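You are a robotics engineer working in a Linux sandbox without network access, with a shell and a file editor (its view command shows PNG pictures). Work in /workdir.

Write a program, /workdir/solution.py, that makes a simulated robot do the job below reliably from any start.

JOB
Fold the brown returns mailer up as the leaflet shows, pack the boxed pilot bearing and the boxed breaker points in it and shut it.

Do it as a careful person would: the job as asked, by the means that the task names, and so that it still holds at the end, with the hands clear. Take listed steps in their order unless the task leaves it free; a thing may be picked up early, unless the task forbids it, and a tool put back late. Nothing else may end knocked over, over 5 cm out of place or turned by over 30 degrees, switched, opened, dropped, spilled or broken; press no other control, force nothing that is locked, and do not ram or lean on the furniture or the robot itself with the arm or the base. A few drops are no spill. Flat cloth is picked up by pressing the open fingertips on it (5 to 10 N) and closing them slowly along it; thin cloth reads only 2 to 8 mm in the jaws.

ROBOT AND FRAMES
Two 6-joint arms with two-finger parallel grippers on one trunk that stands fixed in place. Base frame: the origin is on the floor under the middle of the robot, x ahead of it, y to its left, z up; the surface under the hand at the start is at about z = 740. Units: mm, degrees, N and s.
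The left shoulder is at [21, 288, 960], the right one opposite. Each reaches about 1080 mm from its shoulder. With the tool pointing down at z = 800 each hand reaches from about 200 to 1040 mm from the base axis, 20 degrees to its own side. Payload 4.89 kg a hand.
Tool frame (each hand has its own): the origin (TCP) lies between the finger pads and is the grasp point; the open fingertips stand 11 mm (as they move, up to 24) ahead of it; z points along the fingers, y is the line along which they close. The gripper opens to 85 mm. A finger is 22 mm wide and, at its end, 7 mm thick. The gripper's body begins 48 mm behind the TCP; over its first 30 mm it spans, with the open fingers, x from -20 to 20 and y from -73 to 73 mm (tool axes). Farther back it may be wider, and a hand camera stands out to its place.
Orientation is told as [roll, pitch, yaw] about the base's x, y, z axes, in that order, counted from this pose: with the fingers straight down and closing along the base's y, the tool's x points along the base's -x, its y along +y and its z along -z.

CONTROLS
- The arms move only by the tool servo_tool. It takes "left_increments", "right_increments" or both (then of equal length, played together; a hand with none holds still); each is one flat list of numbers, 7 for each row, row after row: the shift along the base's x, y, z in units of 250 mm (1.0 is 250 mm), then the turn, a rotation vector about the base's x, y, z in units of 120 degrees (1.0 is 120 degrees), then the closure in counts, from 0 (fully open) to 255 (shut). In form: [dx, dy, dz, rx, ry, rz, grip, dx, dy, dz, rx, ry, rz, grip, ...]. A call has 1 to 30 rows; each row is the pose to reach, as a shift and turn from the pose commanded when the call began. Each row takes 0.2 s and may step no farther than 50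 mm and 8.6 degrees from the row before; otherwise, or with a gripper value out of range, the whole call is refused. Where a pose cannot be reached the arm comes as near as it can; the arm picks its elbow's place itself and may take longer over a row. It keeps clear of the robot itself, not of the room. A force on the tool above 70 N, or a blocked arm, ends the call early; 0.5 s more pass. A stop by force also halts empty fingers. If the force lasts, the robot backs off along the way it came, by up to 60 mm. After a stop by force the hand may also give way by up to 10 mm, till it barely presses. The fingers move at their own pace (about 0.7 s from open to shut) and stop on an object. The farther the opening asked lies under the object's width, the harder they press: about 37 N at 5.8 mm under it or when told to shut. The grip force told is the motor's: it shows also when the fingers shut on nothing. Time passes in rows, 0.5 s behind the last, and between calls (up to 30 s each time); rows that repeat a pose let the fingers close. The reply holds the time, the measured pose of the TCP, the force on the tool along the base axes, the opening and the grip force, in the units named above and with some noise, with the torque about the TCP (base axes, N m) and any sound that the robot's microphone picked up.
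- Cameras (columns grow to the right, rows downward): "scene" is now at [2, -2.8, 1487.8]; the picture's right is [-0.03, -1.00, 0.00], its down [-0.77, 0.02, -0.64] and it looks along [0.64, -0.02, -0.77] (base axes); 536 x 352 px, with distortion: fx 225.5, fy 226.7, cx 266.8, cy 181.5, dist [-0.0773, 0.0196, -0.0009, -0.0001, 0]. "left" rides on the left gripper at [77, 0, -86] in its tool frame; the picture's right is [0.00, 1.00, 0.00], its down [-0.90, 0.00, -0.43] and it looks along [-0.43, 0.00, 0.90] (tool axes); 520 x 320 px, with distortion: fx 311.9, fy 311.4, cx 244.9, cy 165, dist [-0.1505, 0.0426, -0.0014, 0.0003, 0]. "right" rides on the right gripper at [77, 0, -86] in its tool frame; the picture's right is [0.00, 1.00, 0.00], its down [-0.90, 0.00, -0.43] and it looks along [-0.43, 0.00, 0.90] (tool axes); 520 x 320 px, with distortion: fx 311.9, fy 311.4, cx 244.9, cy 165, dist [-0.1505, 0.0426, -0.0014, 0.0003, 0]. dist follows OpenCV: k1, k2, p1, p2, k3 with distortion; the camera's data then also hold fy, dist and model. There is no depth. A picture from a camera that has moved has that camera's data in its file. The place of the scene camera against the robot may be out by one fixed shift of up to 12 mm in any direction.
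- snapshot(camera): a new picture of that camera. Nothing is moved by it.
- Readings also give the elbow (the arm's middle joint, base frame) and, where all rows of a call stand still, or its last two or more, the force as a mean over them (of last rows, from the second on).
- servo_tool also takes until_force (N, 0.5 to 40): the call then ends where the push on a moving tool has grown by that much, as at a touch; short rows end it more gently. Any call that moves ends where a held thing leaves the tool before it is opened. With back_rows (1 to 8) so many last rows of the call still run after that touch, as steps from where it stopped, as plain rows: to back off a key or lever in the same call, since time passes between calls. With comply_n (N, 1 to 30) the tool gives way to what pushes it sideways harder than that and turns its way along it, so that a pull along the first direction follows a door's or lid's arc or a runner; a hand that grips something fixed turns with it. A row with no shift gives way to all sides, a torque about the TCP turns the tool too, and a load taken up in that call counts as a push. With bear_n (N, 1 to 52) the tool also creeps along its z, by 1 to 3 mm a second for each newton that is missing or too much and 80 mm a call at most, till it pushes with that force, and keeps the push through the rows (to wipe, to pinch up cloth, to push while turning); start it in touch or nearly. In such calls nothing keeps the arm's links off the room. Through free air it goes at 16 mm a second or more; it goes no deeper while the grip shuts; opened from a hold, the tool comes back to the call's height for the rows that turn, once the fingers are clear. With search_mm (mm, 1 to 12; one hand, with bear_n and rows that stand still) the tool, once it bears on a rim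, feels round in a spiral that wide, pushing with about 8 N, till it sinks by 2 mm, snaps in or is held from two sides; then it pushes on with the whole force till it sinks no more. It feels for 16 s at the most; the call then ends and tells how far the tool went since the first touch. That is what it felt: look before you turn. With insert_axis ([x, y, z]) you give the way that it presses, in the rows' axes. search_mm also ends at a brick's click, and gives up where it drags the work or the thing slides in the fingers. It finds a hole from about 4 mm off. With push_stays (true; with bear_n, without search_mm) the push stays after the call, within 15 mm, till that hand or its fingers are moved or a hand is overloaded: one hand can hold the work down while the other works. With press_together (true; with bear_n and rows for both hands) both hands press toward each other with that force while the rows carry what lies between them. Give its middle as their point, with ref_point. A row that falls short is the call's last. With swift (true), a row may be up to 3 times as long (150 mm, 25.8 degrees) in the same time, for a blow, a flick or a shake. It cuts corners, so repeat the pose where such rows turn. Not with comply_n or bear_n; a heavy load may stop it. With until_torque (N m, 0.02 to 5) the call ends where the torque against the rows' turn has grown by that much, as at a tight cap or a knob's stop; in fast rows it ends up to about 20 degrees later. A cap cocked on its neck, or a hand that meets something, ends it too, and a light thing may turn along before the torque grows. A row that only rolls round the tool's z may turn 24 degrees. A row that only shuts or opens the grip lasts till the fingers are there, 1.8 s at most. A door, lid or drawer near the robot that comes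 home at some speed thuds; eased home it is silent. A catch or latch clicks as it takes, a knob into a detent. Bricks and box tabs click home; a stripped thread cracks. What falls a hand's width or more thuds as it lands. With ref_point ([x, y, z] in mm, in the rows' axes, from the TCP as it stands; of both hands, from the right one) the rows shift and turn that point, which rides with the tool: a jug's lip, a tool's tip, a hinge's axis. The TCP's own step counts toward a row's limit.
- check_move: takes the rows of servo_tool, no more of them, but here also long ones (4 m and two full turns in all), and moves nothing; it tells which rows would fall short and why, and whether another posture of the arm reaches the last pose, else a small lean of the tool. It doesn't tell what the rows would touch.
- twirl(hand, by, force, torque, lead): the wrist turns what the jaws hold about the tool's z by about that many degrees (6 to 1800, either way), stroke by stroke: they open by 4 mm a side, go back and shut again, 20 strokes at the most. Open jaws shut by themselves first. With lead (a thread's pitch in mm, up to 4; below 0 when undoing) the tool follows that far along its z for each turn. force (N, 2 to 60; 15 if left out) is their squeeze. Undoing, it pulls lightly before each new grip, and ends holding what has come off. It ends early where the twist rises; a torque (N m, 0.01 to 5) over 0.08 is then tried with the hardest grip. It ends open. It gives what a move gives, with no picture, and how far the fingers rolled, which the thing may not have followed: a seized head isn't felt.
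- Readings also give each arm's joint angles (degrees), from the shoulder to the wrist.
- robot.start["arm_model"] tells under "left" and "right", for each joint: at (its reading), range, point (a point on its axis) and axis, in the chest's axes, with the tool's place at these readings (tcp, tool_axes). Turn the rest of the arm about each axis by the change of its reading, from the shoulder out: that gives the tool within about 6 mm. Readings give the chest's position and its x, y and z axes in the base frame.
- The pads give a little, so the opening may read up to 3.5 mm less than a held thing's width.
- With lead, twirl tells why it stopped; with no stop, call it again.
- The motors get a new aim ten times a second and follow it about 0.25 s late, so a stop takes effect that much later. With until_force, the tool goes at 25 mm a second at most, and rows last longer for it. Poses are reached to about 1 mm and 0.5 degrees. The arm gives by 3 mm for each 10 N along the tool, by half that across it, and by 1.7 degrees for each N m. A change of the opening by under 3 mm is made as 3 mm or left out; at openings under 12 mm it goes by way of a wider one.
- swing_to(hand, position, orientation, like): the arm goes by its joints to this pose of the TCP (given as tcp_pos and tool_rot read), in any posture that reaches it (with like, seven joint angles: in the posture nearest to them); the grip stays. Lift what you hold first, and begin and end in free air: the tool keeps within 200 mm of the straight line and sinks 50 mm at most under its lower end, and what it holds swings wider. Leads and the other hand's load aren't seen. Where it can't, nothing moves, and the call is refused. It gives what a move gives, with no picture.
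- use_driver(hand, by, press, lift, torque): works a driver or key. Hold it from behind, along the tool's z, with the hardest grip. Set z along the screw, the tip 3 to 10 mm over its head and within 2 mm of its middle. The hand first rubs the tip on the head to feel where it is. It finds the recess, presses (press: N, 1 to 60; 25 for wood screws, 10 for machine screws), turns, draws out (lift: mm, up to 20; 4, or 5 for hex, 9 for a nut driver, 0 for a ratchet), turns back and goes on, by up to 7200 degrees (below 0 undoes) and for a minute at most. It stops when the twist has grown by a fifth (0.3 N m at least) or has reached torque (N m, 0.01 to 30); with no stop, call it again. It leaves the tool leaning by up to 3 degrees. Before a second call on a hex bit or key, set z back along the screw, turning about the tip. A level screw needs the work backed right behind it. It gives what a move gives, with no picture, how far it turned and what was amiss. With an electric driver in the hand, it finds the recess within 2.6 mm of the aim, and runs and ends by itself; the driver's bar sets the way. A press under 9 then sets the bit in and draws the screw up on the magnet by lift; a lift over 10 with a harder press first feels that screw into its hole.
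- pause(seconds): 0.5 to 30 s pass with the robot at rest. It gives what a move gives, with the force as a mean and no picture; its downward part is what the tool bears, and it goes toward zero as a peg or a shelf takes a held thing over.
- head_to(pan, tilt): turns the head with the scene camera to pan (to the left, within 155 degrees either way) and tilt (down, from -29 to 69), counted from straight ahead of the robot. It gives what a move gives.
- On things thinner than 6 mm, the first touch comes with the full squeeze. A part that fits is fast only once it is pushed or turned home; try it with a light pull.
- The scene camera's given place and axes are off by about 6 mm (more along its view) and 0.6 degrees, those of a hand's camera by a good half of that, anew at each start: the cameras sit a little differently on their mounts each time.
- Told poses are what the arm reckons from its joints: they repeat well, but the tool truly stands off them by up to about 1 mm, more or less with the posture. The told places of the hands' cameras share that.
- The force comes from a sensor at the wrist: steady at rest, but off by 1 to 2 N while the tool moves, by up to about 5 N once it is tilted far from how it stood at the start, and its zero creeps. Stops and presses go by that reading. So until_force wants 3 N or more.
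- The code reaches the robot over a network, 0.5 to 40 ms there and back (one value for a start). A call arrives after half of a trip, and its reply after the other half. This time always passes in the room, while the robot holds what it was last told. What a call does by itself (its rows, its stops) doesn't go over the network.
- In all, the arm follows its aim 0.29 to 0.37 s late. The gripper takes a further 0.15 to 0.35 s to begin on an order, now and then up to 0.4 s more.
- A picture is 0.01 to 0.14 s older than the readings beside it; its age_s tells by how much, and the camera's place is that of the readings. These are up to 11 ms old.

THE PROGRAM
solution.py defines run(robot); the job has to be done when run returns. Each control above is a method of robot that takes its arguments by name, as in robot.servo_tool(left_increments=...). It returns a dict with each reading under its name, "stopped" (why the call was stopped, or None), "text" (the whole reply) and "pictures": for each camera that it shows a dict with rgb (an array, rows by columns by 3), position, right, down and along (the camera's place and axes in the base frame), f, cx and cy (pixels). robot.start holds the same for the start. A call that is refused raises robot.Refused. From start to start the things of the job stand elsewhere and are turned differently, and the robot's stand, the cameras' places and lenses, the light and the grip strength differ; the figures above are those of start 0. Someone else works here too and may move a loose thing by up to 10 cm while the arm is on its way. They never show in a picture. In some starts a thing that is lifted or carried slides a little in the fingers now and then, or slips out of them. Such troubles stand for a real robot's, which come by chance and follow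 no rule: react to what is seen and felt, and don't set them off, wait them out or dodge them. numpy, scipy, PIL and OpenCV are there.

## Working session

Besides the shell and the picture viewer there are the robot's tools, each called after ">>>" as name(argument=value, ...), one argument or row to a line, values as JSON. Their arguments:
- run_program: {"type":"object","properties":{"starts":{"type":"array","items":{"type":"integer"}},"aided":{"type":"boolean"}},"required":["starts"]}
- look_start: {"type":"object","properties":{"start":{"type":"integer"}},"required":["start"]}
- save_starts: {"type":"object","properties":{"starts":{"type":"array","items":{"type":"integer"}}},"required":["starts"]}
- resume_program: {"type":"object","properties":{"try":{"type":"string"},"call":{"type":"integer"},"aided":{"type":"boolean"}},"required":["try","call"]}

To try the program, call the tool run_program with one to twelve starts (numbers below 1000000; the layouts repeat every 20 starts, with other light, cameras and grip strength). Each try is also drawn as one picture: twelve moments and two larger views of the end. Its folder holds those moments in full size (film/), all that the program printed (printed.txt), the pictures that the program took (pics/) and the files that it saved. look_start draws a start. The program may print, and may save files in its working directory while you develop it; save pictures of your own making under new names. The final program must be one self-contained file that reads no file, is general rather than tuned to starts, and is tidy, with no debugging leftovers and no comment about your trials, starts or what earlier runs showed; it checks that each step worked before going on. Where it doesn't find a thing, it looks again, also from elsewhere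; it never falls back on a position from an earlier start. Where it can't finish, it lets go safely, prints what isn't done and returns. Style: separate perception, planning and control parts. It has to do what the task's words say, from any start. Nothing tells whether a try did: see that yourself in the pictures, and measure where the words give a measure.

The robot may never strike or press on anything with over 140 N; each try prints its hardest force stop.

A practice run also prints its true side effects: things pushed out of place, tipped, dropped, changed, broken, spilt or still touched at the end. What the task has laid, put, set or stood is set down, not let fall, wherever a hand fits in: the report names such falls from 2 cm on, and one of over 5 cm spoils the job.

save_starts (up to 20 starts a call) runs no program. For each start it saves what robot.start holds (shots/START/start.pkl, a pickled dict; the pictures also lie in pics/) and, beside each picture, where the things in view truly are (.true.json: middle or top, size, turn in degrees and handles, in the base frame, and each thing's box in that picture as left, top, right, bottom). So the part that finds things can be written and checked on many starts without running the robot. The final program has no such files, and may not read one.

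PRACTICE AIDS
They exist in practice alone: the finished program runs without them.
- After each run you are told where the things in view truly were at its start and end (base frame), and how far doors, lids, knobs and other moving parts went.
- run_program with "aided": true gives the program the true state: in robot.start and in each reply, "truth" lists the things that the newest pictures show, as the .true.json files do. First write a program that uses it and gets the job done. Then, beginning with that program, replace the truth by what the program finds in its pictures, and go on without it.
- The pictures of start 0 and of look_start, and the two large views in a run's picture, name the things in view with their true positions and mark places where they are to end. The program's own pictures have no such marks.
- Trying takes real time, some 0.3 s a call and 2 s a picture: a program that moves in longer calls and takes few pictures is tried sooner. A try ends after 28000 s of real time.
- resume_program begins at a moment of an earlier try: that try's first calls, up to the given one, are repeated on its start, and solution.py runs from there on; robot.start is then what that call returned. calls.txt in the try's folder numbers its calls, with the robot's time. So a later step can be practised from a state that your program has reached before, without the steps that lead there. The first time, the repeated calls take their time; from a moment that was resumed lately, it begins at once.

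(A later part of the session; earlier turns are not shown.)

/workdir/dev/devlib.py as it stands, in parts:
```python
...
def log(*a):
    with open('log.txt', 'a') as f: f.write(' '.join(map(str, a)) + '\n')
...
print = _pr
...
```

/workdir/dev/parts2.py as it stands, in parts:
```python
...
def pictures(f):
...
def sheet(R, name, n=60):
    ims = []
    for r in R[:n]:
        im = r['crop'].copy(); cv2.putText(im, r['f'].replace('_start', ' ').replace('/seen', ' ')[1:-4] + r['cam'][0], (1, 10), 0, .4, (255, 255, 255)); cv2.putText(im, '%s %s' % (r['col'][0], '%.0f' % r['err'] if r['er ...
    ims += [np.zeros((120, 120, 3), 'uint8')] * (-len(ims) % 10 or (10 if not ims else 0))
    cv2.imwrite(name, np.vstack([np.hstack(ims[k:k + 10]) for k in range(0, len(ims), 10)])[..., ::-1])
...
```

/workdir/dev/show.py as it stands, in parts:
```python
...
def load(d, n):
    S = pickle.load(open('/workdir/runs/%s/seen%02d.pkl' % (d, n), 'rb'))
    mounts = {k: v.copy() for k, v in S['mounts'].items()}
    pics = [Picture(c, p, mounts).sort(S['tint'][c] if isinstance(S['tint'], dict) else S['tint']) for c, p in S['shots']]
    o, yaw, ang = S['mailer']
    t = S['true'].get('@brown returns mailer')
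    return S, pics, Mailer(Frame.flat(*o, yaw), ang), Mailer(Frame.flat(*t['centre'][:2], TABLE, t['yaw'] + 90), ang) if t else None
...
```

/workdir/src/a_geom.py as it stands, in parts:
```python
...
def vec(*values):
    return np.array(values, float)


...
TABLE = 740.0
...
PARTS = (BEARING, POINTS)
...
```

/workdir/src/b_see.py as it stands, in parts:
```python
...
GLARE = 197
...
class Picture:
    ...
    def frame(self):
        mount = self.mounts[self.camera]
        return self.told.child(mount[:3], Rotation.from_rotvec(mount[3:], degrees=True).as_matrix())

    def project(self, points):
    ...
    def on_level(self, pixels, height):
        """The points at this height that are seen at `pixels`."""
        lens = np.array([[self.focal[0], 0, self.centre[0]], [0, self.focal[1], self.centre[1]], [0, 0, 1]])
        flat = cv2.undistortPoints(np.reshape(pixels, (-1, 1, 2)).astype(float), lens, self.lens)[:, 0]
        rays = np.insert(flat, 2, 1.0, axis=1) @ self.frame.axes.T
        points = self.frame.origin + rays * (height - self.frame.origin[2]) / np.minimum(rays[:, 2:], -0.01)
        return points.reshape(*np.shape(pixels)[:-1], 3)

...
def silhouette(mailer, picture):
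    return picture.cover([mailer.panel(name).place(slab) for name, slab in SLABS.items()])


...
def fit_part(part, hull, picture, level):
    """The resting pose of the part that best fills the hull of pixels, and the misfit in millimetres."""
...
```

```bash
cd /workdir && cat dev/parts2.py; cat dev/parts.py; cat src/e_job.py
```

```text
# regression of the part finder on the pictures of logged looks (truth from the aided runs)
import sys, glob, pickle, numpy as np, cv2, os
sys.path.insert(0, '/workdir/src')
import a_geom, b_see
from b_see import *
from multiprocessing import Pool
b_see.log = lambda *a: None
def full(o):
    if isinstance(o, tuple) and len(o) == 3 and isinstance(o[0], str) and o[0] == '@':
        if o[1] == 'dict': return {full(k): full(v) for k, v in o[2]}
        return globals()[o[1]](**{k: full(v) for k, v in o[2].items()})
    return o
def pictures(f):
    S = pickle.load(open(f, 'rb')); d = os.path.dirname(f)
    table = full(dict(pickle.load(open(d + '/state01.pkl', 'rb'))['job'][2])['table'])
    o, yaw, ang = S['mailer']; m = Mailer(Frame.flat(*o, yaw), ang); out = []
    for c, p in S['shots']:
        P = Picture(c, p, S['mounts']).sort(S['tint'][c] if isinstance(S['tint'], dict) else S['tint'])
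        if c in SIDES: P.hide_fingers(full(S['tools'][c]))
        P.keep_to(table); out.append(P)
    return S, m, out
def one(f):
    S, m, pics = pictures(f); out = []
    if f.endswith('seen01.pkl'): pics = pics[-1:]
    for i, P in enumerate(pics):
        for part in PARTS:
            t = S['true'].get('@' + part.name)
            if not t: continue
            c = vec(*t['centre']); b = find_part(part, P, m); px = P.project(c)
            vis = 20 < px[0] < P.kind.shape[1] - 20 and 20 < px[1] < P.kind.shape[0] - 20 and c[2] < 760
            q = P.project(b.frame.origin) if b else px
            crop = cv2.resize(cv2.getRectSubPix(P.rgb.astype('uint8'), (60, 60), tuple(map(float, np.clip(q, 0, 540)))), (120, 120))
            out.append(dict(f=f[14:], i=i, cam=P.camera, col=part.colour, vis=vis, err=np.linalg.norm((b.frame.origin - c)[:2]) if b else None, inbox=m.outside(c) < 0, z=c[2], crop=crop,
                            dyaw=abs(wrap(b.frame.yaw - t['yaw'], 90 if part is BEARING else 180)) if b else None, stance=b and b.size != part.stances[0]))
    return out
def sheet(R, name, n=60):
    ims = []
    for r in R[:n]:
        im = r['crop'].copy(); cv2.putText(im, r['f'].replace('_start', ' ').replace('/seen', ' ')[1:-4] + r['cam'][0], (1, 10), 0, .4, (255, 255, 255)); cv2.putText(im, '%s %s' % (r['col'][0], '%.0f' % r['err'] if r['err'] is not None else ''), (1, 116), 0, .4, (255, 255, 255)); ims.append(im)
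    ims += [np.zeros((120, 120, 3), 'uint8')] * (-len(ims) % 10 or (10 if not ims else 0))
    cv2.imwrite(name, np.vstack([np.hstack(ims[k:k + 10]) for k in range(0, len(ims), 10)])[..., ::-1])
if __name__ == '__main__':
    fs = sorted(sum([glob.glob('/workdir/runs/%s_start*/seen*.pkl' % r) for r in sys.argv[1:]], []))
    R = sum(Pool(2).map(one, fs, 8), []); pickle.dump(R, open('/tmp/parts.pkl', 'wb'))
    for col in ('yellow', 'blue'):
        for cam in ('scene', 'hand'):
            Q = [r for r in R if r['col'] == col and (r['cam'] == 'scene') == (cam == 'scene')]; F = [r for r in Q if r['err'] is not None]
            print(col, cam, 'n', len(Q), 'in view', sum(r['vis'] for r in Q), 'right', sum(r['err'] < 8 for r in F), 'rough', sum(8 <= r['err'] < 40 for r in F), 'false', sum(r['err'] >= 40 and r['z'] < 760 for r in F))
    bad = [r for r in R if r['err'] is not None and r['err'] >= 40 and r['z'] < 760]; sheet(bad[::max(1, len(bad) // 60)], '/tmp/false.png')
# regression of the part finder on the saved starts
import sys; sys.path.insert(0,'/workdir/dev')
from show import *
import json,glob,os
b_see.log=lambda *a:None
class R: pass
n=0
for i in sorted(map(int,os.listdir('/workdir/shots'))):
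    st=pickle.load(open('/workdir/shots/%d/start.pkl'%i,'rb')); r=R(); r.start=st; E=Eyes(r,None); TT={}
    for c in CAMERAS:
        t=json.load(open('/workdir/shots/%d/pics/000_%s.true.json'%(i,c))); TT[c]={x['name']:x for x in (t if isinstance(t,list) else t.get('things',t))}
    t=TT['scene']['brown returns mailer']; t=Mailer(Frame.flat(*t['centre'][:2],TABLE,t['yaw']+90)); out=''
    for c in CAMERAS:
        P=Picture(c,st['pictures'][c],E.mounts).sort(E.table_tint)
        if c!='scene': P.hide_fingers(Pose(vec(*st[c+'_tcp_pos']),Rotation.from_euler('xyz',st[c+'_tool_rot'],degrees=True).as_matrix()@TOOL_DOWN,85))
        m=locate_mailer(t,[P],shift=36,swing=6) or t
        if c=='scene': tb=map_table(P,m)
        P.keep_to(tb)
        for part in PARTS:
            b=find_part(part,P,m); q=TT[c].get(part.name); n+=1
            if q and not b: 
                px=P.project(vec(*q['centre']))
                if 25<px[0]<P.kind.shape[1]-25 and 25<px[1]<P.kind.shape[0]-25 and not sample(P.hidden,px[None])[0]: out+=' %s:%s MISSED at %s'%(c,part.colour,px.round())
            if b:
                q=TT['scene'].get(part.name) or q; e=np.linalg.norm(b.frame.origin[:2]-(q['centre'][:2] if q else 0))
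                if e>(25 if c=='scene' else 9) or b.size!=part.stances[0] or (c!='scene' and abs(wrap(b.frame.yaw-q['yaw'],90 if part is BEARING else 180))>6): out+=' %s:%s off %.0f %s'%(c,part.colour,e,b.size)
    if out: print(i,out)
print(n)
from c_plan import *  # dev
# ======================================================================================
# The job, step by step
# ======================================================================================

ATTEMPTS = 4
DOUBLE_WALL = 9.4  # what the jaws read on a rolled side
EDGE_STIFFNESS = 1.4  # N for each mm that a pad bites on a flap's edge


class Job:
    """The state of the job and its steps.

    `mailer` is the mailer as last seen.  `holder` is the hand on its front wall, which grips it as at `held`.
    `cargo` gives, for a hand that carries a part, the pose in which it took the part and the part's width.
    `taken_half` is the half of the box in which the part packed last lies.
    """

    def __init__(self, robot):
        self.hands = Hands(robot)
        self.eyes = Eyes(robot, self.hands)
        self.mailer = Mailer(Frame.flat(600, 0, TABLE, 0))
        self.springy = set()
        self.holder = self.held = self.table = None
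        self.boxes, self.cargo, self.taken_half = {}, {}, None
        self.failures = 0

    def steps(self):
        return [
            ("find the mailer and the parts", self.survey),
            ("make room", self.make_room),
            ("raise the front wall", self.raise_front),
            ("raise the back wall", self.raise_back),
            ("fold the left ears in", lambda: self.fold_ears("left")),
            ("fold the right ears in", lambda: self.fold_ears("right")),
            ("roll the right side in", lambda: self.roll_side("right")),
            ("roll the left side in", lambda: self.roll_side("left")),
            *[(f"pack the {part.name}", lambda part=part: self.pack(part)) for part in PARTS],
            ("fold the right wing in", lambda: self.fold_wing("right")),
            ("fold the left wing in", lambda: self.fold_wing("left")),
            ("tuck the lid in", self.shut_lid),
        ]

    def run(self):
        steps = self.steps()
        for index, (name, step) in enumerate(steps):
            if checkpoint(self, index, name): continue  # dev
            if not self.attempt(name, step):
                self.withdraw("left", "right")
                print("Not done:", "; ".join(name for name, _ in steps[index:]))
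                return
        print("The mailer is folded, packed and shut.")

    def attempt(self, name, step):
        for self.failures in range(ATTEMPTS):
            try:
                if self.failures and self.table:
                    self.look(*self.free)
                step()
                return True
            except (Trouble, self.hands.robot.Refused) as trouble:
                print(f"Could not {name}: {trouble}")
                st(self, 'TROUBLE %s' % trouble)  # dev
                self.withdraw(*self.free)
        return False

    @property
    def free(self):
        return [hand for hand in SIDES if hand != self.holder]

    # ---- looking -----------------------------------------------------------------------

    def look(self, *cameras, shapes=()):
        """Bring the mailer up to date from the scene camera and these; `shapes` are others that it may have."""
        pictures = self.eyes.take("scene", *cameras)
        found = locate_mailer(self.mailer, pictures, sorted(self.springy), shapes)
        if found is None:
            log('  NOT FOUND'); seen(self, pictures)  # dev
            self.withdraw(*self.free)
            pictures = self.eyes.take("scene", *self.free)
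            found = locate_mailer(self.mailer, pictures, sorted(self.springy), shapes, shift=204.0, swing=90.0)
            self.mailer = found or self.mailer
            raise Trouble("the mailer had to be sought")
        self.mailer = found
        seen(self, pictures)  # dev
        return pictures

    def watch(self, *hands, shapes=(), bearing=FRONT_CORNER):
        self.hands.move({hand: [watch_pose(self.mailer, hand, bearing)] for hand in hands}, settle=1)
        return self.look(*hands, shapes=shapes)

    def sprung(self, name, top):
        """The shapes to reckon with for a crease that may have been bent before."""
        return bends(name, range(0, top + 1, 5)) if name in self.springy else ()

    def note(self, angles, springy=True):
        """Record where creases should now stand, and whether they are free to spring about."""
        self.mailer = self.mailer.folded(angles)
        self.springy = self.springy | set(angles) if springy else self.springy - set(angles)

    def seek(self, part, pictures):
        for picture in pictures:
            box = find_part(part, picture, self.mailer)
            if box:
                seen_part(part, box, picture)  # dev
                return box
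        return None

    def find(self, part):
        """Find a part on the table: with the scene camera, or else from over either side."""
        box = self.seek(part, self.eyes.take("scene"))
        for x, distance in ((640, 470), (720, 420), (540, 420)):
            if box is None:
                views = {h: [view_pose(vec(x, s * 340, TABLE), -EX, 25, distance)] for h, s in SIDES.items()}
                self.hands.move(views, settle=1)
                box = self.seek(part, self.eyes.take("left", "right", "scene"))
        expect(box, f"the {part.name} is not to be seen")
        return box

    # ---- holding -----------------------------------------------------------------------

    def gripping(self, hand, thickness=CARD):
        return abs(self.hands.width(hand) - thickness) < 1.5 + 0.05 * thickness

    def locked(self, side):
        return self.mailer.angle(side + " inner") > 80

    def hold(self, hand, angle):
        """Have this hand hold the front wall at `angle`, taking it over from the other one if need be."""
        hands = self.hands
        if self.holder and not self.gripping(self.holder):
            self.let_go()
        if self.holder == OTHER[hand]:
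            self.bend_front(85)
            grip = front_grip(self.mailer, hand, 85, 30)
            hands.go(hand, grip.backed(60).moved(30 * EZ), grip.backed(45))
            hands.enter(hand, grip)
            hands.jaws(SHUT, hand)
            expect(self.gripping(hand), "the front wall was missed")
            self.let_go()
            self.take_front(hand, 85)
        elif self.holder is None:
            self.watch("left", "right", shapes=self.sprung("front", 95))
            self.grip_front(hand, np.clip(self.mailer.angle("front") + 12, 50, 90))
        self.bend_front(angle)

    def grip_front(self, hand, angle):
        grip = front_grip(self.mailer, hand, angle, 50)
        self.hands.go(hand, grip.backed(40).moved(30 * EZ), grip.backed(40))
        self.hands.enter(hand, grip)
        self.hands.jaws(SHUT, hand)
        expect(self.gripping(hand), "the front wall was missed")
        self.take_front(hand, angle)

    def grip_side(self, hand):
        grip = side_grip(self.mailer, hand, 30)
        self.hands.go(hand, grip.backed(60).moved(30 * EZ), grip.backed(45))
        self.hands.enter(hand, grip)
        self.hands.jaws(SHUT, hand)
        expect(self.gripping(hand, DOUBLE_WALL), "the side wall was missed")

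    def take_front(self, hand, angle):
        self.holder, self.held = hand, self.mailer
        self.note({"front": angle}, springy=False)
        st(self, 'holding')  # dev

    def bend_front(self, angle):
        if abs(angle - self.mailer.angle("front")) > 1:
            angles = sweep(self.mailer.angle("front"), angle, 7)
            self.hands.go(self.holder, *[front_grip(self.held, self.holder, a) for a in angles])
            self.note({"front": angle}, springy=False)

    def carry(self, x):
        """Slide the mailer by its front wall to lie straight, `x` ahead of the robot."""
        goal = self.mailer.placed(x, 0, 0)
        if not self.mailer.frame.near(goal.frame, 10, 3):
            grip = self.mailer.frame.local(self.held.frame.origin)
            self.held = goal.placed(*goal.frame.place(grip)[:2], self.held.frame.yaw - self.mailer.frame.yaw)
            self.mailer = goal
            self.hands.go(self.holder, front_grip(self.held, self.holder, goal.angle("front")), step=12, twist=4)
            expect(self.gripping(self.holder), "the front wall slipped out")

    def let_go(self):
        if self.holder:
            hand, self.holder = self.holder, None
            self.hands.jaws(26, hand)
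            self.hands.go(hand, self.hands.pose[hand].backed(65))
            if not any(map(self.locked, SIDES)):
                self.note({"front": 45})

    def withdraw(self, *hands):
        """Open these hands and take them straight back and up, whatever they were doing."""
        for hand in hands:
            try:
                if hand == self.holder:
                    self.let_go()
                if hand in self.cargo:
                    self.put_back(hand)
                pose = self.hands.pose[hand]
                if pose.position[2] < TABLE + 260:
                    pose = pose.opened(min(85.0, self.hands.width(hand) + 14))
                    self.hands.go(hand, pose, pose, pose.backed(30), step=10)
                    pose = pose.backed(80)
                    self.hands.go(hand, pose, pose.moved(max(0, TABLE + 260 - pose.position[2]) * EZ))
                self.hands.go(hand, watch_pose(self.mailer, hand))
            except (Trouble, self.hands.robot.Refused) as trouble:
                print(f"The {hand} hand was held up: {trouble}")

    # ---- getting ready -----------------------------------------------------------------

    def survey(self):
        """Find the flat mailer, and calibrate the cameras on it."""
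        self.eyes.mounts.update({camera: np.zeros(6) for camera in CAMERAS})
        self.eyes.table = None
        first = self.eyes.take("scene", *(SIDES if self.failures else ()))
        before = fit_mailer(search_mailer(self.mailer, first, 240.0, 180.0), first[:1])
        expect(agreement(before, first[:1]) > 0.2, "the mailer is not to be seen")
< truncated lines 295-429 >
...er.angle(ear) < 25:
            self.lift_edge("left", plan(), 9.5 + 1.5 * self.failures)
            self.note({ear: 35})
        mailer = self.mailer
        closing = [back_ear_grip(mailer, "left", 0, *values) for values in ((52, 40), (56, 26), (60, 10))]
        hands.go("left", hands.pose["left"].backed(15), closing[0].backed(45))
        hands.go("left", closing[0].backed(15), closing[1].backed(6), closing[2], step=8)
        hands.jaws(SHUT, "left")
        st(self, 'ear grip')  # dev
        expect(self.gripping("left"), "the back ear was missed")
        hands.go("left", *[back_ear_grip(mailer, "left", a, 60 * (1 - ramp(a, 10, 90))) for a in sweep(0, 96, 6)])
        st(self, 'wall up')  # dev
        self.note({"back": 96, ear: 0})
        self.bend_front(60)
        self.let_go()
        hands.go("right", hands.pose["right"].moved(vec(0, -130, 30)), watch_pose(mailer, "right"))
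        expect(self.gripping("left"), "the back ear slipped out")

    def fold_ears(self, side):
        hands = self.hands
        self.hold(OTHER[side], 75)
        self.carry(stations(self.table)[2])
        self.watch(side)
        for wall in ("back", "front"):
            push, leave = ear_push(self.mailer, side, wall)
            hands.go(side, push[0].moved(vec(0, SIDES[side] * 40, 40)), push[0])
            hands.go(side, *push[1:], step=14, settle=6)
            st(self, wall + ' ear')  # dev
            hands.go(side, *leave, step=25)
            self.note({f"{side} {wall} ear": 86}, springy=False)
        self.nudge_back(side)
        pictures = self.watch(side, bearing=REAR_CORNER)
        for ear in (side + " back ear", side + " front ear"):
            expect(best_shape(self.mailer, bends(ear, (20, 0, -25)), pictures).angle(ear) > 50, f"the {ear} sticks out")

    def nudge_back(self, hand):
        """Nudge the back wall upright: its ears stand too high for the side flaps while it leans."""
        hands, nudge = self.hands, wall_nudge(self.mailer, hand)
        hands.go(hand, nudge[0].moved(vec(0, SIDES[hand] * 30, 30)), *nudge[:2])
        hands.go(hand, nudge[2], step=8, settle=1)
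        hands.go(hand, *nudge[3:], step=20)
        self.note({"back": 92})
        hands.go(hand, hands.pose[hand].moved(vec(0, SIDES[hand] * 20, 90)))

    def roll_side(self, side):
        hands, clicks = self.hands, self.hands.clicks
        if self.holder != OTHER[side] or self.failures:
            self.hold(OTHER[side], 90)
            self.watch(side, shapes=side_shapes(side) if self.failures else ())
        if self.mailer.angle("back") < 85:
            self.nudge_back(side)
            self.watch(side, bearing=REAR_CORNER)
        if not self.locked(side):
            self.double_side(side)
        for along in (0, -22, 15):
            rim = rim_pose(self.mailer, side, along)
            hands.go(side, rim.moved(14 * EZ), settle=2)
            hands.go(side, rim.moved(-11 * EZ), step=4, settle=2)
            st(self, 'rim')  # dev
            hands.go(side, rim.moved(14 * EZ))
            if hands.clicks > clicks:
                break
        hands.go(side, rim.moved(70 * EZ), rim.moved(vec(-40, SIDES[side] * 50, 130)))
        if hands.clicks == clicks:
            self.watch(side, shapes=side_shapes(side))
            expect(self.locked(side), "the tabs did not catch")
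        walls = ("front", "back", *[f"{side} {name}" for name in ("front ear", "back ear", "outer", "top", "inner")])
        self.note(dict.fromkeys(walls, 90), springy=False)

    def double_side(self, side):
        """Roll a side flap over the ears and squeeze it double."""
        hands, roll = self.hands, side_roll(self.mailer, side)
        if self.mailer.angle(side + " top") < 40:
            self.raise_side(side, roll)
            approach = roll.spread
        else:
            hands.go(side, *roll.gather[:2])
            approach = roll.gather[2:]
        self.note(side_shape(side, 50, 53, 30))
        hands.go(side, *approach, *roll.astride, step=6, twist=5)
        st(self, 'astride')  # dev
        hands.go(side, *roll.squeeze, settle=4)
        st(self, 'squeezed')  # dev
        doubled = self.gripping(side, DOUBLE_WALL)
        hands.go(side, *roll.leave)
        expect(doubled, "the side did not fold double")
        self.note(side_shape(side, 90, 90, 90))

    def raise_side(self, side, roll):
        """Tip the mailer to get a finger under a side flap, and push the flap up and over."""
        hands, holder = self.hands, OTHER[side]
        wall, tip = (90, 7) if self.locked(holder) else (60, 10)
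        hands.move({holder: [front_grip(tipped(self.held, side, tip), holder, wall)], side: roll.beside}, step=30)
        hands.go(side, *roll.under, step=15)
        st(self, 'under')  # dev
        hands.move({holder: [front_grip(self.held, holder, max(wall, 80))], side: roll.start}, step=10)
        hands.move({holder: [front_grip(self.held, holder, 90)], side: roll.over})
        self.note({"front": 90}, springy=False)
        self.note(side_shape(side, 48, 25, 0))
        st(self, 'over')  # dev

    # ---- packing -----------------------------------------------------------------------

    def close_in(self, part, hand):
        """Bring the open jaws just over a part, following it if it is moved; returns its place."""
        hands, box = self.hands, self.boxes[part]
        for _ in range(5):
            hover = part_grip(box, hand).opened(85.0).backed(120)
            high = max(0.0, hands.pose[hand].position[2] - hover.position[2])
            hands.go(hand, hover.moved(min(high, 140) * EZ), hover, settle=1)
            aimed, box = box, self.seek(part, self.eyes.take(hand))
            if box is None:
                hands.go(hand, hover.backed(140))
                box = self.find(part)
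            elif box.frame.near(aimed.frame, 25, 360):
                hands.go(hand, part_grip(box, hand).backed(box.size[2] + 12), settle=1)
                close = self.seek(part, self.eyes.take(hand))
                if close and close.frame.near(box.frame, 7, 12, 90):
                    return box
        raise Trouble(f"the {part.name} does not stay in view")

    def pick(self, part):
        """Grip a part where it lies, with the hand on its side; returns that hand and the part's place."""
        hands, hand = self.hands, "left" if self.boxes[part].frame.origin[1] > 0 else "right"
        self.boxes[part] = box = self.close_in(part, hand)
        hands.enter(hand, part_grip(box, hand))
        hands.jaws(SHUT, hand)
        st(self, 'picked')  # dev
        expect(self.gripping(hand, box.size[1] - 1), f"the {part.name} was missed")
        self.cargo[hand] = hands.pose[hand], box.size[1]
        return hand, box

    def carrying(self, hand):
        return self.gripping(hand, self.cargo[hand][1] - 1)

    def set_down(self, hand, pose, play):
        """Lower the carried part to `pose`, or till it bears, and open the jaws by `play`."""
        hands = self.hands
        expect(self.carrying(hand), "the part slipped out")
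        hands.feel(hand, pose, 5.0)
        st(self, 'down')  # dev
        hands.go(hand, hands.pose[hand].opened(self.cargo.pop(hand)[1] + play), settle=3)
        hands.go(hand, hands.pose[hand].backed(25), step=12)

    def put_back(self, hand):
        """Return the carried part, if it is still in the jaws, to where it was taken from."""
        if self.carrying(hand):
            pose, taken = self.hands.pose[hand], self.cargo[hand][0]
            high = pose.backed(max(0.0, TABLE + 130 - pose.position[2]))
            self.hands.go(hand, high, taken.backed(high.position[2] - taken.position[2]), taken.backed(25), step=25)
            self.set_down(hand, taken, 16)
        self.cargo.pop(hand, None)

    def pack(self, part):
        self.let_go()
        self.watch("left", "right")
        box = self.peek(part, "left") if self.failures else None
        if box is None:
            self.boxes[part] = self.find(part)
            box = self.peek(part, self.put_in(part))
        expect(box, f"the {part.name} is not in the box")
        half = "left" if self.mailer.frame.local(box.frame.origin)[1] > 0 else "right"
        if stowing_shift(self.mailer, box, alone=not self.taken_half).any():
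            self.slide_part(half, box)
            box = self.peek(part, half)
            expect(box and not stowing_shift(self.mailer, box).any(), f"the {part.name} lies in the lid's way")
        self.taken_half = half

    def peek(self, part, hand):
        """Look into the box; returns the part's place if it lies there."""
        self.hands.go(hand, peek_pose(self.mailer, hand), settle=1)
        box = self.seek(part, self.look(hand)[::-1])
        self.hands.go(hand, watch_pose(self.mailer, hand))
        return box if box and self.mailer.outside(box.frame.origin) < -8 else None

    def put_in(self, part):
        hands = self.hands
        hand, box = self.pick(part)
        side, width = self.taken_half or hand, box.size[1]
        rest = part_rest(self.mailer, side, width)
        gate = Pose(self.mailer.frame.at(-25, SIDES[hand] * 230, 115), rest.axes, SHUT)
        hands.go(hand, hands.pose[hand].backed(60), gate, step=30, settle=1)
        expect(self.carrying(hand), "the part slipped out")
        self.look(OTHER[hand])
        rest = part_rest(self.mailer, side, width)
        hands.go(hand, rest.backed(95).moved(-20 * self.mailer.frame.axes[:, 0]), rest.backed(82), step=30)
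        hands.enter(hand, rest.backed(37))
        self.set_down(hand, rest, 7)
        hands.go(hand, rest.opened(width + 7).backed(110), step=15)
        hands.go(hand, hands.pose[hand].moved(vec(-40, 0, 40)))
        return hand

    def slide_part(self, hand, box):
        """Slide a part within the box under the shut fingertips, while the other hand holds the box."""
        hands, top = self.hands, part_top(self.mailer, box)
        shift = stowing_shift(self.mailer, box, alone=not self.taken_half)
        self.grip_side(OTHER[hand])
        hands.go(hand, top.backed(130), top.backed(50), settle=1)
        expect(not hands.feel(hand, top.backed(-12), 4.0), "the fingertips found no part")
        pressed = hands.pose[hand].moved(-2 * EZ)
        hands.go(hand, pressed, pressed.moved(1.3 * shift), step=3, settle=1)
        st(self, 'slid')  # dev
        hands.go(hand, hands.pose[hand].backed(130))
        self.withdraw(OTHER[hand])

    # ---- shutting ----------------------------------------------------------------------

    def fold_wing(self, side):
        hands, holder, wing = self.hands, OTHER[side], side + " wing"
        self.grip_side(holder)
        push, leave = wing_push(self.mailer, side)
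        hands.go(side, push[0].moved(vec(-60, SIDES[side] * 50, 60)), push[0])
        hands.go(side, *push[1:], step=14, settle=5)
        st(self, 'wing')  # dev
        hands.go(side, *leave, step=25)
        self.note({wing: 86})
        hands.jaws(28, holder)
        hands.move({holder: [hands.pose[holder].backed(70)], side: [hands.pose[side].moved(vec(-40, 0, 40))]})
        pictures = self.watch("left", "right")
        expect(best_shape(self.mailer, bends(wing, (30, 0)), pictures).angle(wing) > 50, f"the {wing} sticks out")

    def shut_lid(self):
        """Pin the mailer by its right wall while the left hand tucks the lid in and presses it home."""
        hands = self.hands
        if self.failures:
            self.watch("left", "right", shapes=bends("lid", range(0, 91, 5)))
        pin = rim_pin(self.mailer, "right")
        hands.go("right", pin.backed(110), pin.backed(60), pin.moved(15 * EZ))
        hands.go("right", pin.moved(-19 * EZ), step=10, settle=1)
        st(self, 'pinned')  # dev
        expect(hands.force("right")[2] > 15, "the side wall was missed")
        if self.mailer.angle("tuck") < 30:
            self.fold_tuck()
        home = lid_home(self.mailer, "left")
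        if self.mailer.angle("lid") < 65:
            self.lower_lid()
        else:
            hands.go("left", home[0].moved(110 * EZ), home[0].moved(20 * EZ))
        self.note(dict.fromkeys(("lid", "tuck", "left wing", "right wing"), 90), springy=False)
        for pose in home:
            hands.go("left", pose, step=8, twist=4, settle=1)
            st(self, 'home')  # dev
            if np.linalg.norm(hands.force("left")) > 25:
                break
        hands.wait(6)
        hands.go("left", hands.pose["left"].moved(15 * EZ), step=4)
        hands.move({"left": [hands.pose["left"].moved(80 * EZ)], "right": [pin.moved(10 * EZ), pin.backed(80)]})
        self.watch("left", "right", shapes=bends("lid", range(0, 86, 5)), bearing=REAR_CORNER)
        expect(self.mailer.angle("lid") > 84, "the lid did not stay shut")

    def fold_tuck(self):
        """Fold the tuck flap well over, swinging the lid backward to keep the hand high."""
        hands, mailer = self.hands, self.mailer
        grip = tuck_grip(mailer, "left", 0, 0, 36)
        hands.go("left", grip.backed(110), grip.backed(60))
        hands.go("left", grip, step=10)
        hands.jaws(SHUT, "left")
        expect(self.gripping("left"), "the tuck flap was missed")
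        hands.go("left", *[tuck_grip(mailer, "left", -40 * a / 112, a) for a in sweep(0, 112, 10)])
        self.note({"tuck": 55, "lid": -2})
        st(self, 'tuck')  # dev
        hands.go("left", *[tuck_grip(mailer, "left", -40 + 45 * s, 112 - 57 * s) for s in sweep(0, 1, 0.15)])
        hands.jaws(40, "left")
        hands.go("left", hands.pose["left"].backed(55), hands.pose["left"].backed(55).moved(70 * EZ))

    def lower_lid(self):
        """Take the ridge of lid and tuck flap between the jaws, and steer the flap in behind the front wall."""
        hands, (push, clasp) = self.hands, lid_catch(self.mailer, "left")
        hands.go("left", push[0].moved(85 * EZ), push[0].moved(30 * EZ))
        hands.go("left", push[0], step=10)
        hands.go("left", *push[1:], step=4, twist=3)
        # The jaws lag behind the arm, and would come down past the flap's edge if they closed on the way.
        hands.jaws(clasp[0].opening, "left")
        st(self, 'closed')  # dev
        hands.go("left", *clasp, step=4, twist=3, settle=1)
        self.note({"tuck": 60, "lid": 25})
        st(self, 'caught')  # dev
        courses = (lid_steer(self.mailer, "left", extra) for extra in (0, 8, 14))
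        expect(any(map(self.steer_tuck, courses)), "the tuck flap is stuck")

    def steer_tuck(self, poses):
        """Lower the pinched ridge; False, and back at the first pose, if the tuck flap lands on the rim."""
        for index, pose in enumerate(poses):
            self.hands.go("left", pose, step=8, twist=4, settle=1)
            st(self, 'steer')  # dev
            if np.linalg.norm(self.hands.force("left")) > 12:
                self.hands.go("left", *poses[index::-1], step=8, twist=4)
                return False
        return True


def run(robot):
    robot = Counted(robot)  # dev
    Job(robot).run()
```

```bash
cd /workdir && cat > dev/cands.py <<'EOF'
# features of every yellow candidate, against the truth
import sys; sys.path.insert(0,'/workdir/dev')
from parts2 import *
def cands(part, picture, mailer):
    carton = ndimage.binary_dilation(silhouette(mailer, picture), iterations=2)
    coloured = picture.colours[part.colour] & ~picture.hidden
    bridge = max(1, round(3.0 * picture.focal[0] / (picture.frame.origin[2] - TABLE)))
    mask = ndimage.binary_opening(coloured | ((picture.kind > 0) & ~carton), iterations=1)
    mask &= ~ndimage.binary_fill_holes(ndimage.binary_dilation(picture.colours["blue"], iterations=bridge + 1))
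    count, labels = cv2.connectedComponents(ndimage.binary_dilation(mask, iterations=bridge).astype(np.uint8))
    for label in np.flatnonzero(np.bincount(labels[mask], minlength=count) > 30):
        hull = cv2.convexHull(np.argwhere(mask & (labels == label))[:, ::-1].astype(np.int32))[:, 0]
        place = picture.on_level(hull.mean(0), TABLE + 10)
        area = cv2.contourArea(hull) * (np.linalg.norm(place - picture.frame.origin) / picture.focal[0]) ** 2
        inside = cv2.fillConvexPoly(np.zeros(mask.shape, np.uint8), hull, 1) > 0
        ring = ndimage.binary_dilation(inside, iterations=6) & ~ndimage.binary_dilation(inside, iterations=3)
        if 500 < area < 6500 and ((picture.kind < 0) | carton)[ring].mean() > 0.55:
            box, misfit = fit_part(part, hull.astype(float), picture, TABLE)
            if misfit < 2.0:
                yield box, misfit, coloured[inside].mean(), (picture.smooth[...,0][inside] > GLARE).mean(), np.median(picture.rgb[inside],axis=0), picture.tint[inside]
def one2(f):
    S, m, pics = pictures(f); out = []
    if f.endswith('seen01.pkl'): pics = pics[-1:]
    part=[p for p in PARTS if p.colour=='yellow'][0]
    t = S['true'].get('@' + part.name)
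    if not t: return out
    c = vec(*t['centre'])
    for P in pics:
        for b, mis, ys, gs, rgb, tint in cands(part,P,m):
            q=P.project(b.frame.origin)
            tt=S['tint'][P.camera] if isinstance(S['tint'], dict) else S['tint']
            crop = cv2.resize(cv2.getRectSubPix(P.rgb.astype('uint8'), (60, 60), tuple(map(float, np.clip(q, 0, 540)))), (120, 120))
            out.append(dict(f=f[14:],cam=P.camera,col='yellow',err=np.linalg.norm((b.frame.origin-c)[:2]),z=c[2],mis=mis,ys=ys,gs=gs,rgb=rgb,crop=crop,blue=np.percentile(tint[:,1]-tt[1],[25,50])))
    return out
if __name__=='__main__':
    fs = sorted(sum([glob.glob('/workdir/runs/%s_start*/seen*.pkl' % r) for r in sys.argv[1:]], []))
    R = sum(Pool(2).map(one2, fs, 8), []); pickle.dump(R, open('/tmp/cands.pkl', 'wb')); print(len(R))
EOF
ls -d runs/*_start* | sed 's/_start.*//' | sort | uniq -c | tail -25; time python3 dev/cands.py 070 071 078 081 082
```

```text
      6 runs/058
      1 runs/059
      2 runs/060
      6 runs/061
      1 runs/062
      1 runs/063
      1 runs/064
      1 runs/065
      1 runs/066
      1 runs/067
      1 runs/068
      1 runs/069
      8 runs/070
     12 runs/071
      1 runs/072
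      1 runs/073
      1 runs/074
      1 runs/075
      1 runs/076
      1 runs/077
      4 runs/078
     12 runs/079
      1 runs/080
      2 runs/081
      6 runs/082
1356
real	3m59.267s
user	7m45.786s
sys	0m7.400s
```

```bash
cd /workdir && cat > /tmp/an.py <<'EOF'
import pickle,numpy as np,sys
sys.path.insert(0,'/workdir/dev')
from parts2 import sheet
R=pickle.load(open('/tmp/cands.pkl','rb'))
for cam in ('scene','hand'):
    Q=[r for r in R if (r['cam']=='scene')==(cam=='scene') and r['z']<760]
    for name,S in (('true',[r for r in Q if r['err']<25]),('false',[r for r in Q if r['err']>=45])):
        print(cam,name,len(S))
        for k in ('ys','gs','mis'):
            print('   ',k,np.percentile([r[k] for r in S],[0,1,5,25,50,75,95,99,100]).round(2))
        print('    ys+gs',np.percentile([r['ys']+r['gs'] for r in S],[0,1,5,25,50,75,95,99,100]).round(2))
T=sorted([r for r in R if r['err']<25 and r['z']<760],key=lambda r:r['ys'])
print([(r['f'],r['cam'],round(r['ys'],2),round(r['gs'],2)) for r in T[:30]])
F=sorted([r for r in R if r['err']>=45 and r['z']<760],key=lambda r:-r['ys'])
print([(r['f'],r['cam'],round(r['ys'],2),round(r['gs'],2)) for r in F[:30]])
sheet(T[:30]+F[:30],'/tmp/false.png')
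EOF
python3 /tmp/an.py
```

```text
scene true 521
    ys [0.   0.   0.12 0.55 0.82 0.96 0.99 1.   1.  ]
    gs [0.   0.   0.   0.36 0.56 0.7  0.95 1.   1.  ]
    mis [0.13 0.19 0.22 0.27 0.37 0.81 1.26 1.58 1.88]
    ys+gs [0.45 0.59 0.8  0.98 1.21 1.4  1.89 1.98 2.  ]
scene false 357
    ys [0. 0. 0. 0. 0. 0. 0. 0. 0.]
    gs [0.   0.   0.   0.   0.   0.   0.84 0.97 1.  ]
    mis [0.36 0.42 0.5  0.62 0.77 1.12 1.71 1.92 1.99]
    ys+gs [0.   0.   0.   0.   0.   0.   0.84 0.97 1.  ]
hand true 372
    ys [0.24 0.31 0.44 0.84 0.97 0.97 0.97 0.98 0.98]
    gs [0.   0.   0.   0.16 0.42 0.55 0.78 0.9  0.91]
    mis [0.21 0.23 0.26 0.32 0.44 1.07 1.53 1.83 1.99]
    ys+gs [0.57 0.87 0.96 1.07 1.21 1.41 1.67 1.8  1.88]
hand false 43
    ys [0.   0.   0.   0.   0.36 0.52 0.83 0.86 0.89]
    gs [0.   0.   0.   0.   0.   0.13 0.59 0.76 0.78]
    mis [0.57 0.62 0.79 1.08 1.39 1.67 1.92 1.98 2.  ]
    ys+gs [0.   0.   0.   0.   0.49 0.67 0.83 0.86 0.89]
[('071_start154/seen07.pkl', 'scene', np.float64(0.0), np.float64(0.88)), ('071_start154/seen08.pkl', 'scene', np.float64(0.0), np.float64(0.88)), ('071_start154/seen14.pkl', 'scene', np.float64(0.0), np.float64(0.88)), ('082_start172/seen09.pkl', 'scene', np.float64(0.0), np.float64(0.97)), ('082_start172/seen12.pkl', 'scene', np.float64(0.0), np.float64(0.98)), ('082_start172/seen13.pkl', 'scene', np.float64(0.0), np.float64(0.98)), ('082_start176/seen02.pkl', 'scene', np.float64(0.02), np.float64(0.58)), ('071_start154/seen11.pkl', 'scene', np.float64(0.02), np.float64(0.89)), ('082_start176/seen05.pkl', 'scene', np.float64(0.06), np.float64(0.54)), ('071_start151/seen09.pkl', 'scene', np.float64(0.08), np.float64(0.79)), ('071_start151/seen05.pkl', 'scene', np.float64(0.09), np.float64(0.75)), ('070_start144/seen08.pkl', 'scene',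 np.float64(0.09), np.float64(0.41)), ('082_start176/seen15.pkl', 'scene', np.float64(0.09), np.float64(0.8)), ('082_start176/seen14.pkl', 'scene', np.float64(0.09), np.float64(0.81)), ('082_start176/seen17.pkl', 'scene', np.float64(0.1), np.float64(0.81)), ('071_start154/seen01.pkl', 'scene', np.float64(0.1), np.float64(0.78)), ('082_start176/seen12.pkl', 'scene', np.float64(0.1), np.float64(0.79)), ('071_start159/seen10.pkl', 'scene', np.float64(0.1), np.float64(0.44)), ('070_start144/seen07.pkl', 'scene', np.float64(0.1), np.float64(0.49)), ('082_start176/seen11.pkl', 'scene', np.float64(0.1), np.float64(0.8)), ('071_start158/seen04.pkl', 'scene', np.float64(0.1), np.float64(0.7)), ('071_start158/seen07.pkl', 'scene', np.float64(0.1), np.float64(0.7)), ('071_start158/seen14.pkl', 'scene', np.float64(0.1), np.float64(0.7)), ('082_start176/seen16.pkl', 'scene', np.float64(0.1), np.float64(0.8)), ('071_start158/seen08.pkl', 'scene', np.float64(0.1), np.float64(0.71)), ('071_start158/seen11.pkl', 'scene', np.float64(0.11), np.float64(0.7)), ('071_start149/seen15.pkl', 'scene', np.float64(0.12), np.float64(0.79)), ('071_start149/seen02.pkl', 'scene', np.float64(0.12), np.float64(0.79)), ('071_start149/seen18.pkl', 'scene', np.float64(0.12), np.float64(0.81)), ('071_start159/seen05.pkl', 'scene', np.float64(0.12), np.float64(0.46))]
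[('082_start172/seen11.pkl', 'right', np.float64(0.89), np.float64(0.0)), ('082_start175/seen17.pkl', 'right', np.float64(0.84), np.float64(0.0)), ('082_start172/seen27.pkl', 'right', np.float64(0.83), np.float64(0.0)), ('082_start172/seen17.pkl', 'right', np.float64(0.82), np.float64(0.0)), ('071_start152/seen13.pkl', 'left', np.float64(0.82), np.float64(0.0)), ('082_start175/seen21.pkl', 'right', np.float64(0.82), np.float64(0.0)), ('082_start175/seen14.pkl', 'right', np.float64(0.79), np.float64(0.0)), ('070_start143/seen12.pkl', 'left', np.float64(0.67), np.float64(0.0)), ('070_start140/seen17.pkl', 'left', np.float64(0.56), np.float64(0.0)), ('081_start11/seen13.pkl', 'left', np.float64(0.55), np.float64(0.0)), ('081_start11/seen21.pkl', 'left', np.float64(0.53), np.float64(0.0)), ('081_start11/seen12.pkl', 'left', np.float64(0.51), np.float64(0.0)), ('071_start151/seen11.pkl', 'left', np.float64(0.5), np.float64(0.18)), ('081_start11/seen18.pkl', 'left', np.float64(0.49), np.float64(0.0)), ('071_start148/seen15.pkl', 'left', np.float64(0.48), np.float64(0.0)), ('071_start151/seen24.pkl', 'left', np.float64(0.44), np.float64(0.27)), ('081_start11/seen11.pkl', 'left', np.float64(0.4), np.float64(0.0)), ('078_start163/seen10.pkl', 'left', np.float64(0.4), np.float64(0.09)), ('070_start141/seen17.pkl', 'left', np.float64(0.37), np.float64(0.0)), ('071_start152/seen21.pkl', 'left', np.float64(0.37), np.float64(0.0)), ('071_start159/seen23.pkl', 'left', np.float64(0.36), np.float64(0.19)), ('071_start159/seen11.pkl', 'left', np.float64(0.36), np.float64(0.17)), ('070_start145/seen12.pkl', 'left', np.float64(0.35), np.float64(0.0)), ('082_start176/seen12.pkl', 'right', np.float64(0.32), np.float64(0.0)), ('071_start158/seen10.pkl', 'left', np.float64(0.01), np.float64(0.0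)), ('070_start140/seen04.pkl', 'scene', np.float64(0.0), np.float64(0.0)), ('070_start140/seen04.pkl', 'scene', np.float64(0.0), np.float64(0.0)), ('070_start140/seen09.pkl', 'scene', np.float64(0.0), np.float64(0.0)), ('070_start140/seen09.pkl', 'scene', np.float64(0.0), np.float64(0.0)), ('070_start140/seen10.pkl', 'scene', np.float64(0.0), np.float64(0.0))]
```

View /tmp/false.png

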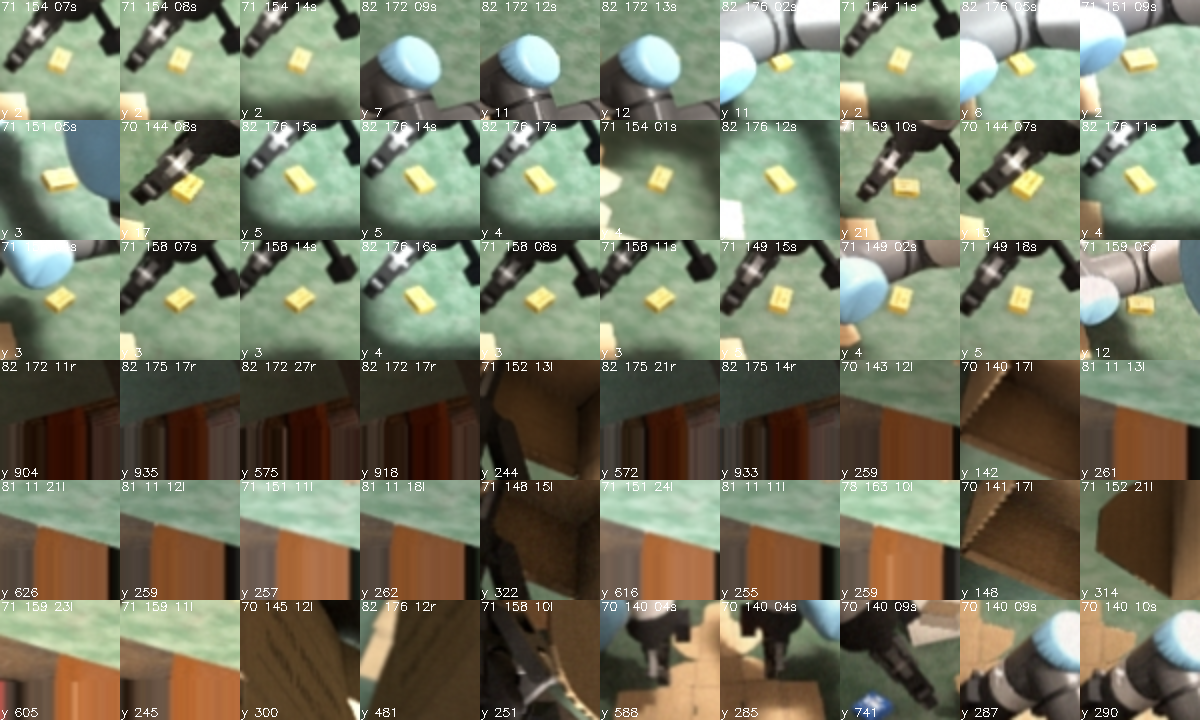

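```bash
cd /workdir && cat > /tmp/an.py <<'EOF'
import pickle,numpy as np,sys
sys.path.insert(0,'/workdir/dev')
from parts2 import sheet
R=pickle.load(open('/tmp/cands.pkl','rb'))
P=[0,1,2,5,25,50,75,95,99,100]
for r in R:
    l=np.log(r['rgb']+4); r['rg']=l[0]-l[1]; r['bg']=l[2]-l[1]; r['b25'],r['b50']=r['blue']; r['hue']=(r['rgb'][1]-r['rgb'][2])/max(r['rgb'][0]-r['rgb'][2],1)
for cam in ('scene','hand'):
    Q=[r for r in R if (r['cam']=='scene')==(cam=='scene') and r['z']<760]
    for name,S in (('true',[r for r in Q if r['err']<25]),('false',[r for r in Q if r['err']>=45])):
        print(cam,name,len(S))
        for k in ('b25','b50','rg','hue'):
            print('   ',k,np.percentile([r[k] for r in S],P).round(2))
EOF
python3 /tmp/an.py; grep -n "def seen\b" -A25 dev/*.py | head -50; sed -n 190,260p src/e_job.py
```

```text
scene true 521
    b25 [-1.17 -1.07 -1.04 -1.01 -0.87 -0.65 -0.44 -0.25 -0.13  0.22]
    b50 [-0.84 -0.78 -0.76 -0.74 -0.65 -0.54 -0.36 -0.16 -0.06  0.22]
    rg [-0.16 -0.    0.    0.02  0.07  0.13  0.22  0.27  0.3   0.38]
    hue [0.   0.62 0.63 0.66 0.71 0.79 0.86 0.95 1.   1.1 ]
scene false 357
    b25 [0.01 0.01 0.02 0.04 0.09 0.13 0.15 0.18 0.2  0.24]
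    b50 [0.03 0.04 0.05 0.06 0.12 0.15 0.17 0.19 0.21 0.24]
    rg [-0.17 -0.14 -0.13 -0.01  0.05  0.07  0.1   0.18  0.21  0.22]
    hue [-4.   -1.11 -0.49  0.    0.4   0.5   0.59  1.02 24.5  25.  ]
hand true 372
    b25 [-1.45 -1.34 -1.3  -1.26 -1.06 -0.79 -0.69 -0.51 -0.38 -0.31]
    b50 [-1.25 -1.16 -1.14 -1.11 -0.92 -0.67 -0.51 -0.29 -0.13 -0.1 ]
    rg [-0.02  0.    0.01  0.04  0.13  0.2   0.24  0.28  0.31  0.36]
    hue [0.62 0.65 0.66 0.67 0.7  0.73 0.79 0.92 1.   1.07]
hand false 43
    b25 [-0.91 -0.9  -0.89 -0.86 -0.46 -0.32  0.03  0.13  0.15  0.15]
    b50 [-0.75 -0.73 -0.72 -0.71 -0.36 -0.23  0.09  0.16  0.18  0.18]
    rg [-0.16 -0.16 -0.16 -0.15  0.05  0.38  0.49  0.96  1.02  1.04]
    hue [ 0.2   0.22  0.24  0.25  0.4   0.47  0.61 22.69 33.58 34.  ]
dev/devlib.py:28:def seen(J, pictures):
dev/devlib.py-29-    m = J.mailer; t = TRUE.get('@brown returns mailer'); f = m.frame; SEEN = globals().setdefault('SEEN', [0]); SEEN[0] += 1
dev/devlib.py-30-    e = 'err %+.1f %+.1f %+.1f' % (*(f.origin - t['centre'])[:2], wrap(f.yaw - t['yaw'] - 90)) if t else ''
dev/devlib.py-31-    log('  seen%d t%.0f %.0f %.0f y%.1f' % (SEEN[0], NOW['t'], *f.origin[:2], f.yaw), e, *['%s=%.0f/%.0f' % (sh(k), m.angle(k), TRUE.get(k, 0)) for k in sorted(J.springy)])
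dev/devlib.py-32-    pickle.dump({'mailer': (f.origin, f.yaw, m.angles), 'springy': J.springy, 'mounts': J.eyes.mounts, 'tint': J.eyes.table_tints, 'true': TRUE, 'shots': [(c, r['pictures'][c]) for c, r in SHOT[-len(pictures):]], 'tools': {h: flat(J.hands.measured(h)) for h in SIDES}}, open('seen%02d.pkl' % SEEN[0], 'wb'))
dev/devlib.py-33-def seen_part(part, box, picture):
dev/devlib.py-34-    t = TRUE.get('@' + part.name); f = box.frame
dev/devlib.py-35-    log('  %s by %s %.0f %.0f y%.0f' % (part.colour, picture.camera, *f.origin[:2], f.yaw), box.size if box.size != part.stances[0] else '', 'err %+.1f %+.1f %+.0f' % (*(f.origin - t['centre'])[:2], wrap(f.yaw - t['yaw'], 90 if part is BEARING else 180)) if t else '')
dev/devlib.py-36-def flat(o):
dev/devlib.py-37-    if hasattr(o, '__dataclass_fields__'): return ('@', type(o).__name__, {k: flat(getattr(o, k)) for k in o.__dataclass_fields__})
dev/devlib.py-38-    if isinstance(o, dict): return ('@', 'dict', [(flat(k), flat(v)) for k, v in o.items()])
dev/devlib.py-39-    return o
dev/devlib.py-40-def full(o):
dev/devlib.py-41-    if isinstance(o, tuple) and len(o) == 3 and isinstance(o[0], str) and o[0] == '@':
dev/devlib.py-42-        if o[1] == 'dict': return {full(k): full(v) for k, v in o[2]}
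dev/devlib.py-43-        o = globals()[o[1]](**{k: full(v) for k, v in o[2].items()})
dev/devlib.py-44-        return next(p for p in PARTS if p == o) if isinstance(o, Part) else o
dev/devlib.py-45-    return o
dev/devlib.py-46-def checkpoint(J, index, name):
dev/devlib.py-47-    if RESUME:
dev/devlib.py-48-        S = pickle.loads(base64.b64decode(RESUME))
dev/devlib.py-49-        if index < S['index']: return True
dev/devlib.py-50-        if index == S['index']:
dev/devlib.py-51-            vars(J).update(full(S['job'])); J.hands.pose = full(S['pose']); J.hands.aim = dict(J.hands.pose); J.eyes.mounts.update(S['mounts']); J.eyes.table_tints = S['tint']; J.eyes.table = J.table; CALLS[0] = S['calls']
dev/devlib.py-52-    if index >= STOP: return True
dev/devlib.py-53-    log('== %d %s (call %d)' % (index, name, CALLS[0]))

    def withdraw(self, *hands):
        """Open these hands and take them straight back and up, whatever they were doing."""
        for hand in hands:
            try:
                if hand == self.holder:
                    self.let_go()
                if hand in self.cargo:
                    self.put_back(hand)
                pose = self.hands.pose[hand]
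                if pose.position[2] < TABLE + 260:
                    pose = pose.opened(min(85.0, self.hands.width(hand) + 14))
                    self.hands.go(hand, pose, pose, pose.backed(30), step=10)
                    pose = pose.backed(80)
                    self.hands.go(hand, pose, pose.moved(max(0, TABLE + 260 - pose.position[2]) * EZ))
                self.hands.go(hand, watch_pose(self.mailer, hand))
            except (Trouble, self.hands.robot.Refused) as trouble:
                print(f"The {hand} hand was held up: {trouble}")

    # ---- getting ready -----------------------------------------------------------------

    def survey(self):
        """Find the flat mailer, and calibrate the cameras on it."""
        self.eyes.mounts.update({camera: np.zeros(6) for camera in CAMERAS})
        self.eyes.table = None
        first = self.eyes.take("scene", *(SIDES if self.failures else ()))
        before = fit_mailer(search_mailer(self.mailer, first, 240.0, 180.0), first[:1])
        expect(agreement(before, first[:1]) > 0.2, "the mailer is not to be seen")
        self.mailer, pictures = before, []
        for views in zip(*[survey_poses(before, hand) for hand in SIDES]):
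            self.hands.move({hand: [view] for hand, view in zip(SIDES, views)}, settle=2)
            pictures += self.eyes.take(*SIDES)
        scene = self.eyes.take("scene")
        expect(fit_mailer(before, scene).frame.near(before.frame, 4, 1.5), "the mailer was moved")
        self.mailer = calibrate(before, pictures, scene[0])
        seen(self, pictures + scene); log('      mounts', {k: v.round(1).tolist() for k, v in self.eyes.mounts.items()})  # dev
        expect(all(agreement(self.mailer, [picture]) > 0.6 for picture in pictures + scene), "the views do not agree")
        self.table = self.eyes.table = map_table(scene[0], self.mailer)
        self.boxes = {part: self.seek(part, scene + pictures) or self.find(part) for part in PARTS}
        log('      table', self.table.front, self.table.back, stations(self.table))  # dev

    def make_room(self):
        """Set any part that lies in the way of the folding aside."""
        hands, area = self.hands, work_area(self.mailer, self.table)

        def in_the_way(part):
            return area[tuple(grid_cell(self.boxes[part].frame.origin))] < 45

        for part in filter(in_the_way, PARTS):
            others = [box for other, box in self.boxes.items() if other is not part]
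            spot = parking_spot(self.boxes[part], area, self.table, others)
            expect(spot is not None, "there is no room")
            hand, box = self.pick(part)
            down = hands.pose[hand].moved((spot - box.frame.origin) * [1, 1, 0])
            hands.go(hand, hands.pose[hand].moved(18 * EZ), down.moved(18 * EZ), step=20)
            self.set_down(hand, down, 16)
            hands.go(hand, hands.pose[hand].backed(130), settle=1)
            self.boxes[part] = self.seek(part, self.eyes.take(hand)) or self.find(part)
            expect(not in_the_way(part), f"the {part.name} is still in the way")

    def straighten(self):
        """Slide the flat mailer under two fingertips to where it is folded."""
        hands, x = self.hands, stations(self.table)[0]
        for _ in range(9):
            aimed = self.mailer
            hands.move({hand: [drag_pose(aimed, hand, 80)] for hand in SIDES}, settle=1)
            self.look("left", "right")
            if self.mailer.frame.near(aimed.placed(x, 0, 0).frame, 15, 5):
                return
            if self.mailer.frame.near(aimed.frame, 30, 15):
                hands.move({hand: [drag_pose(self.mailer, hand, 8)] for hand in SIDES})
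```

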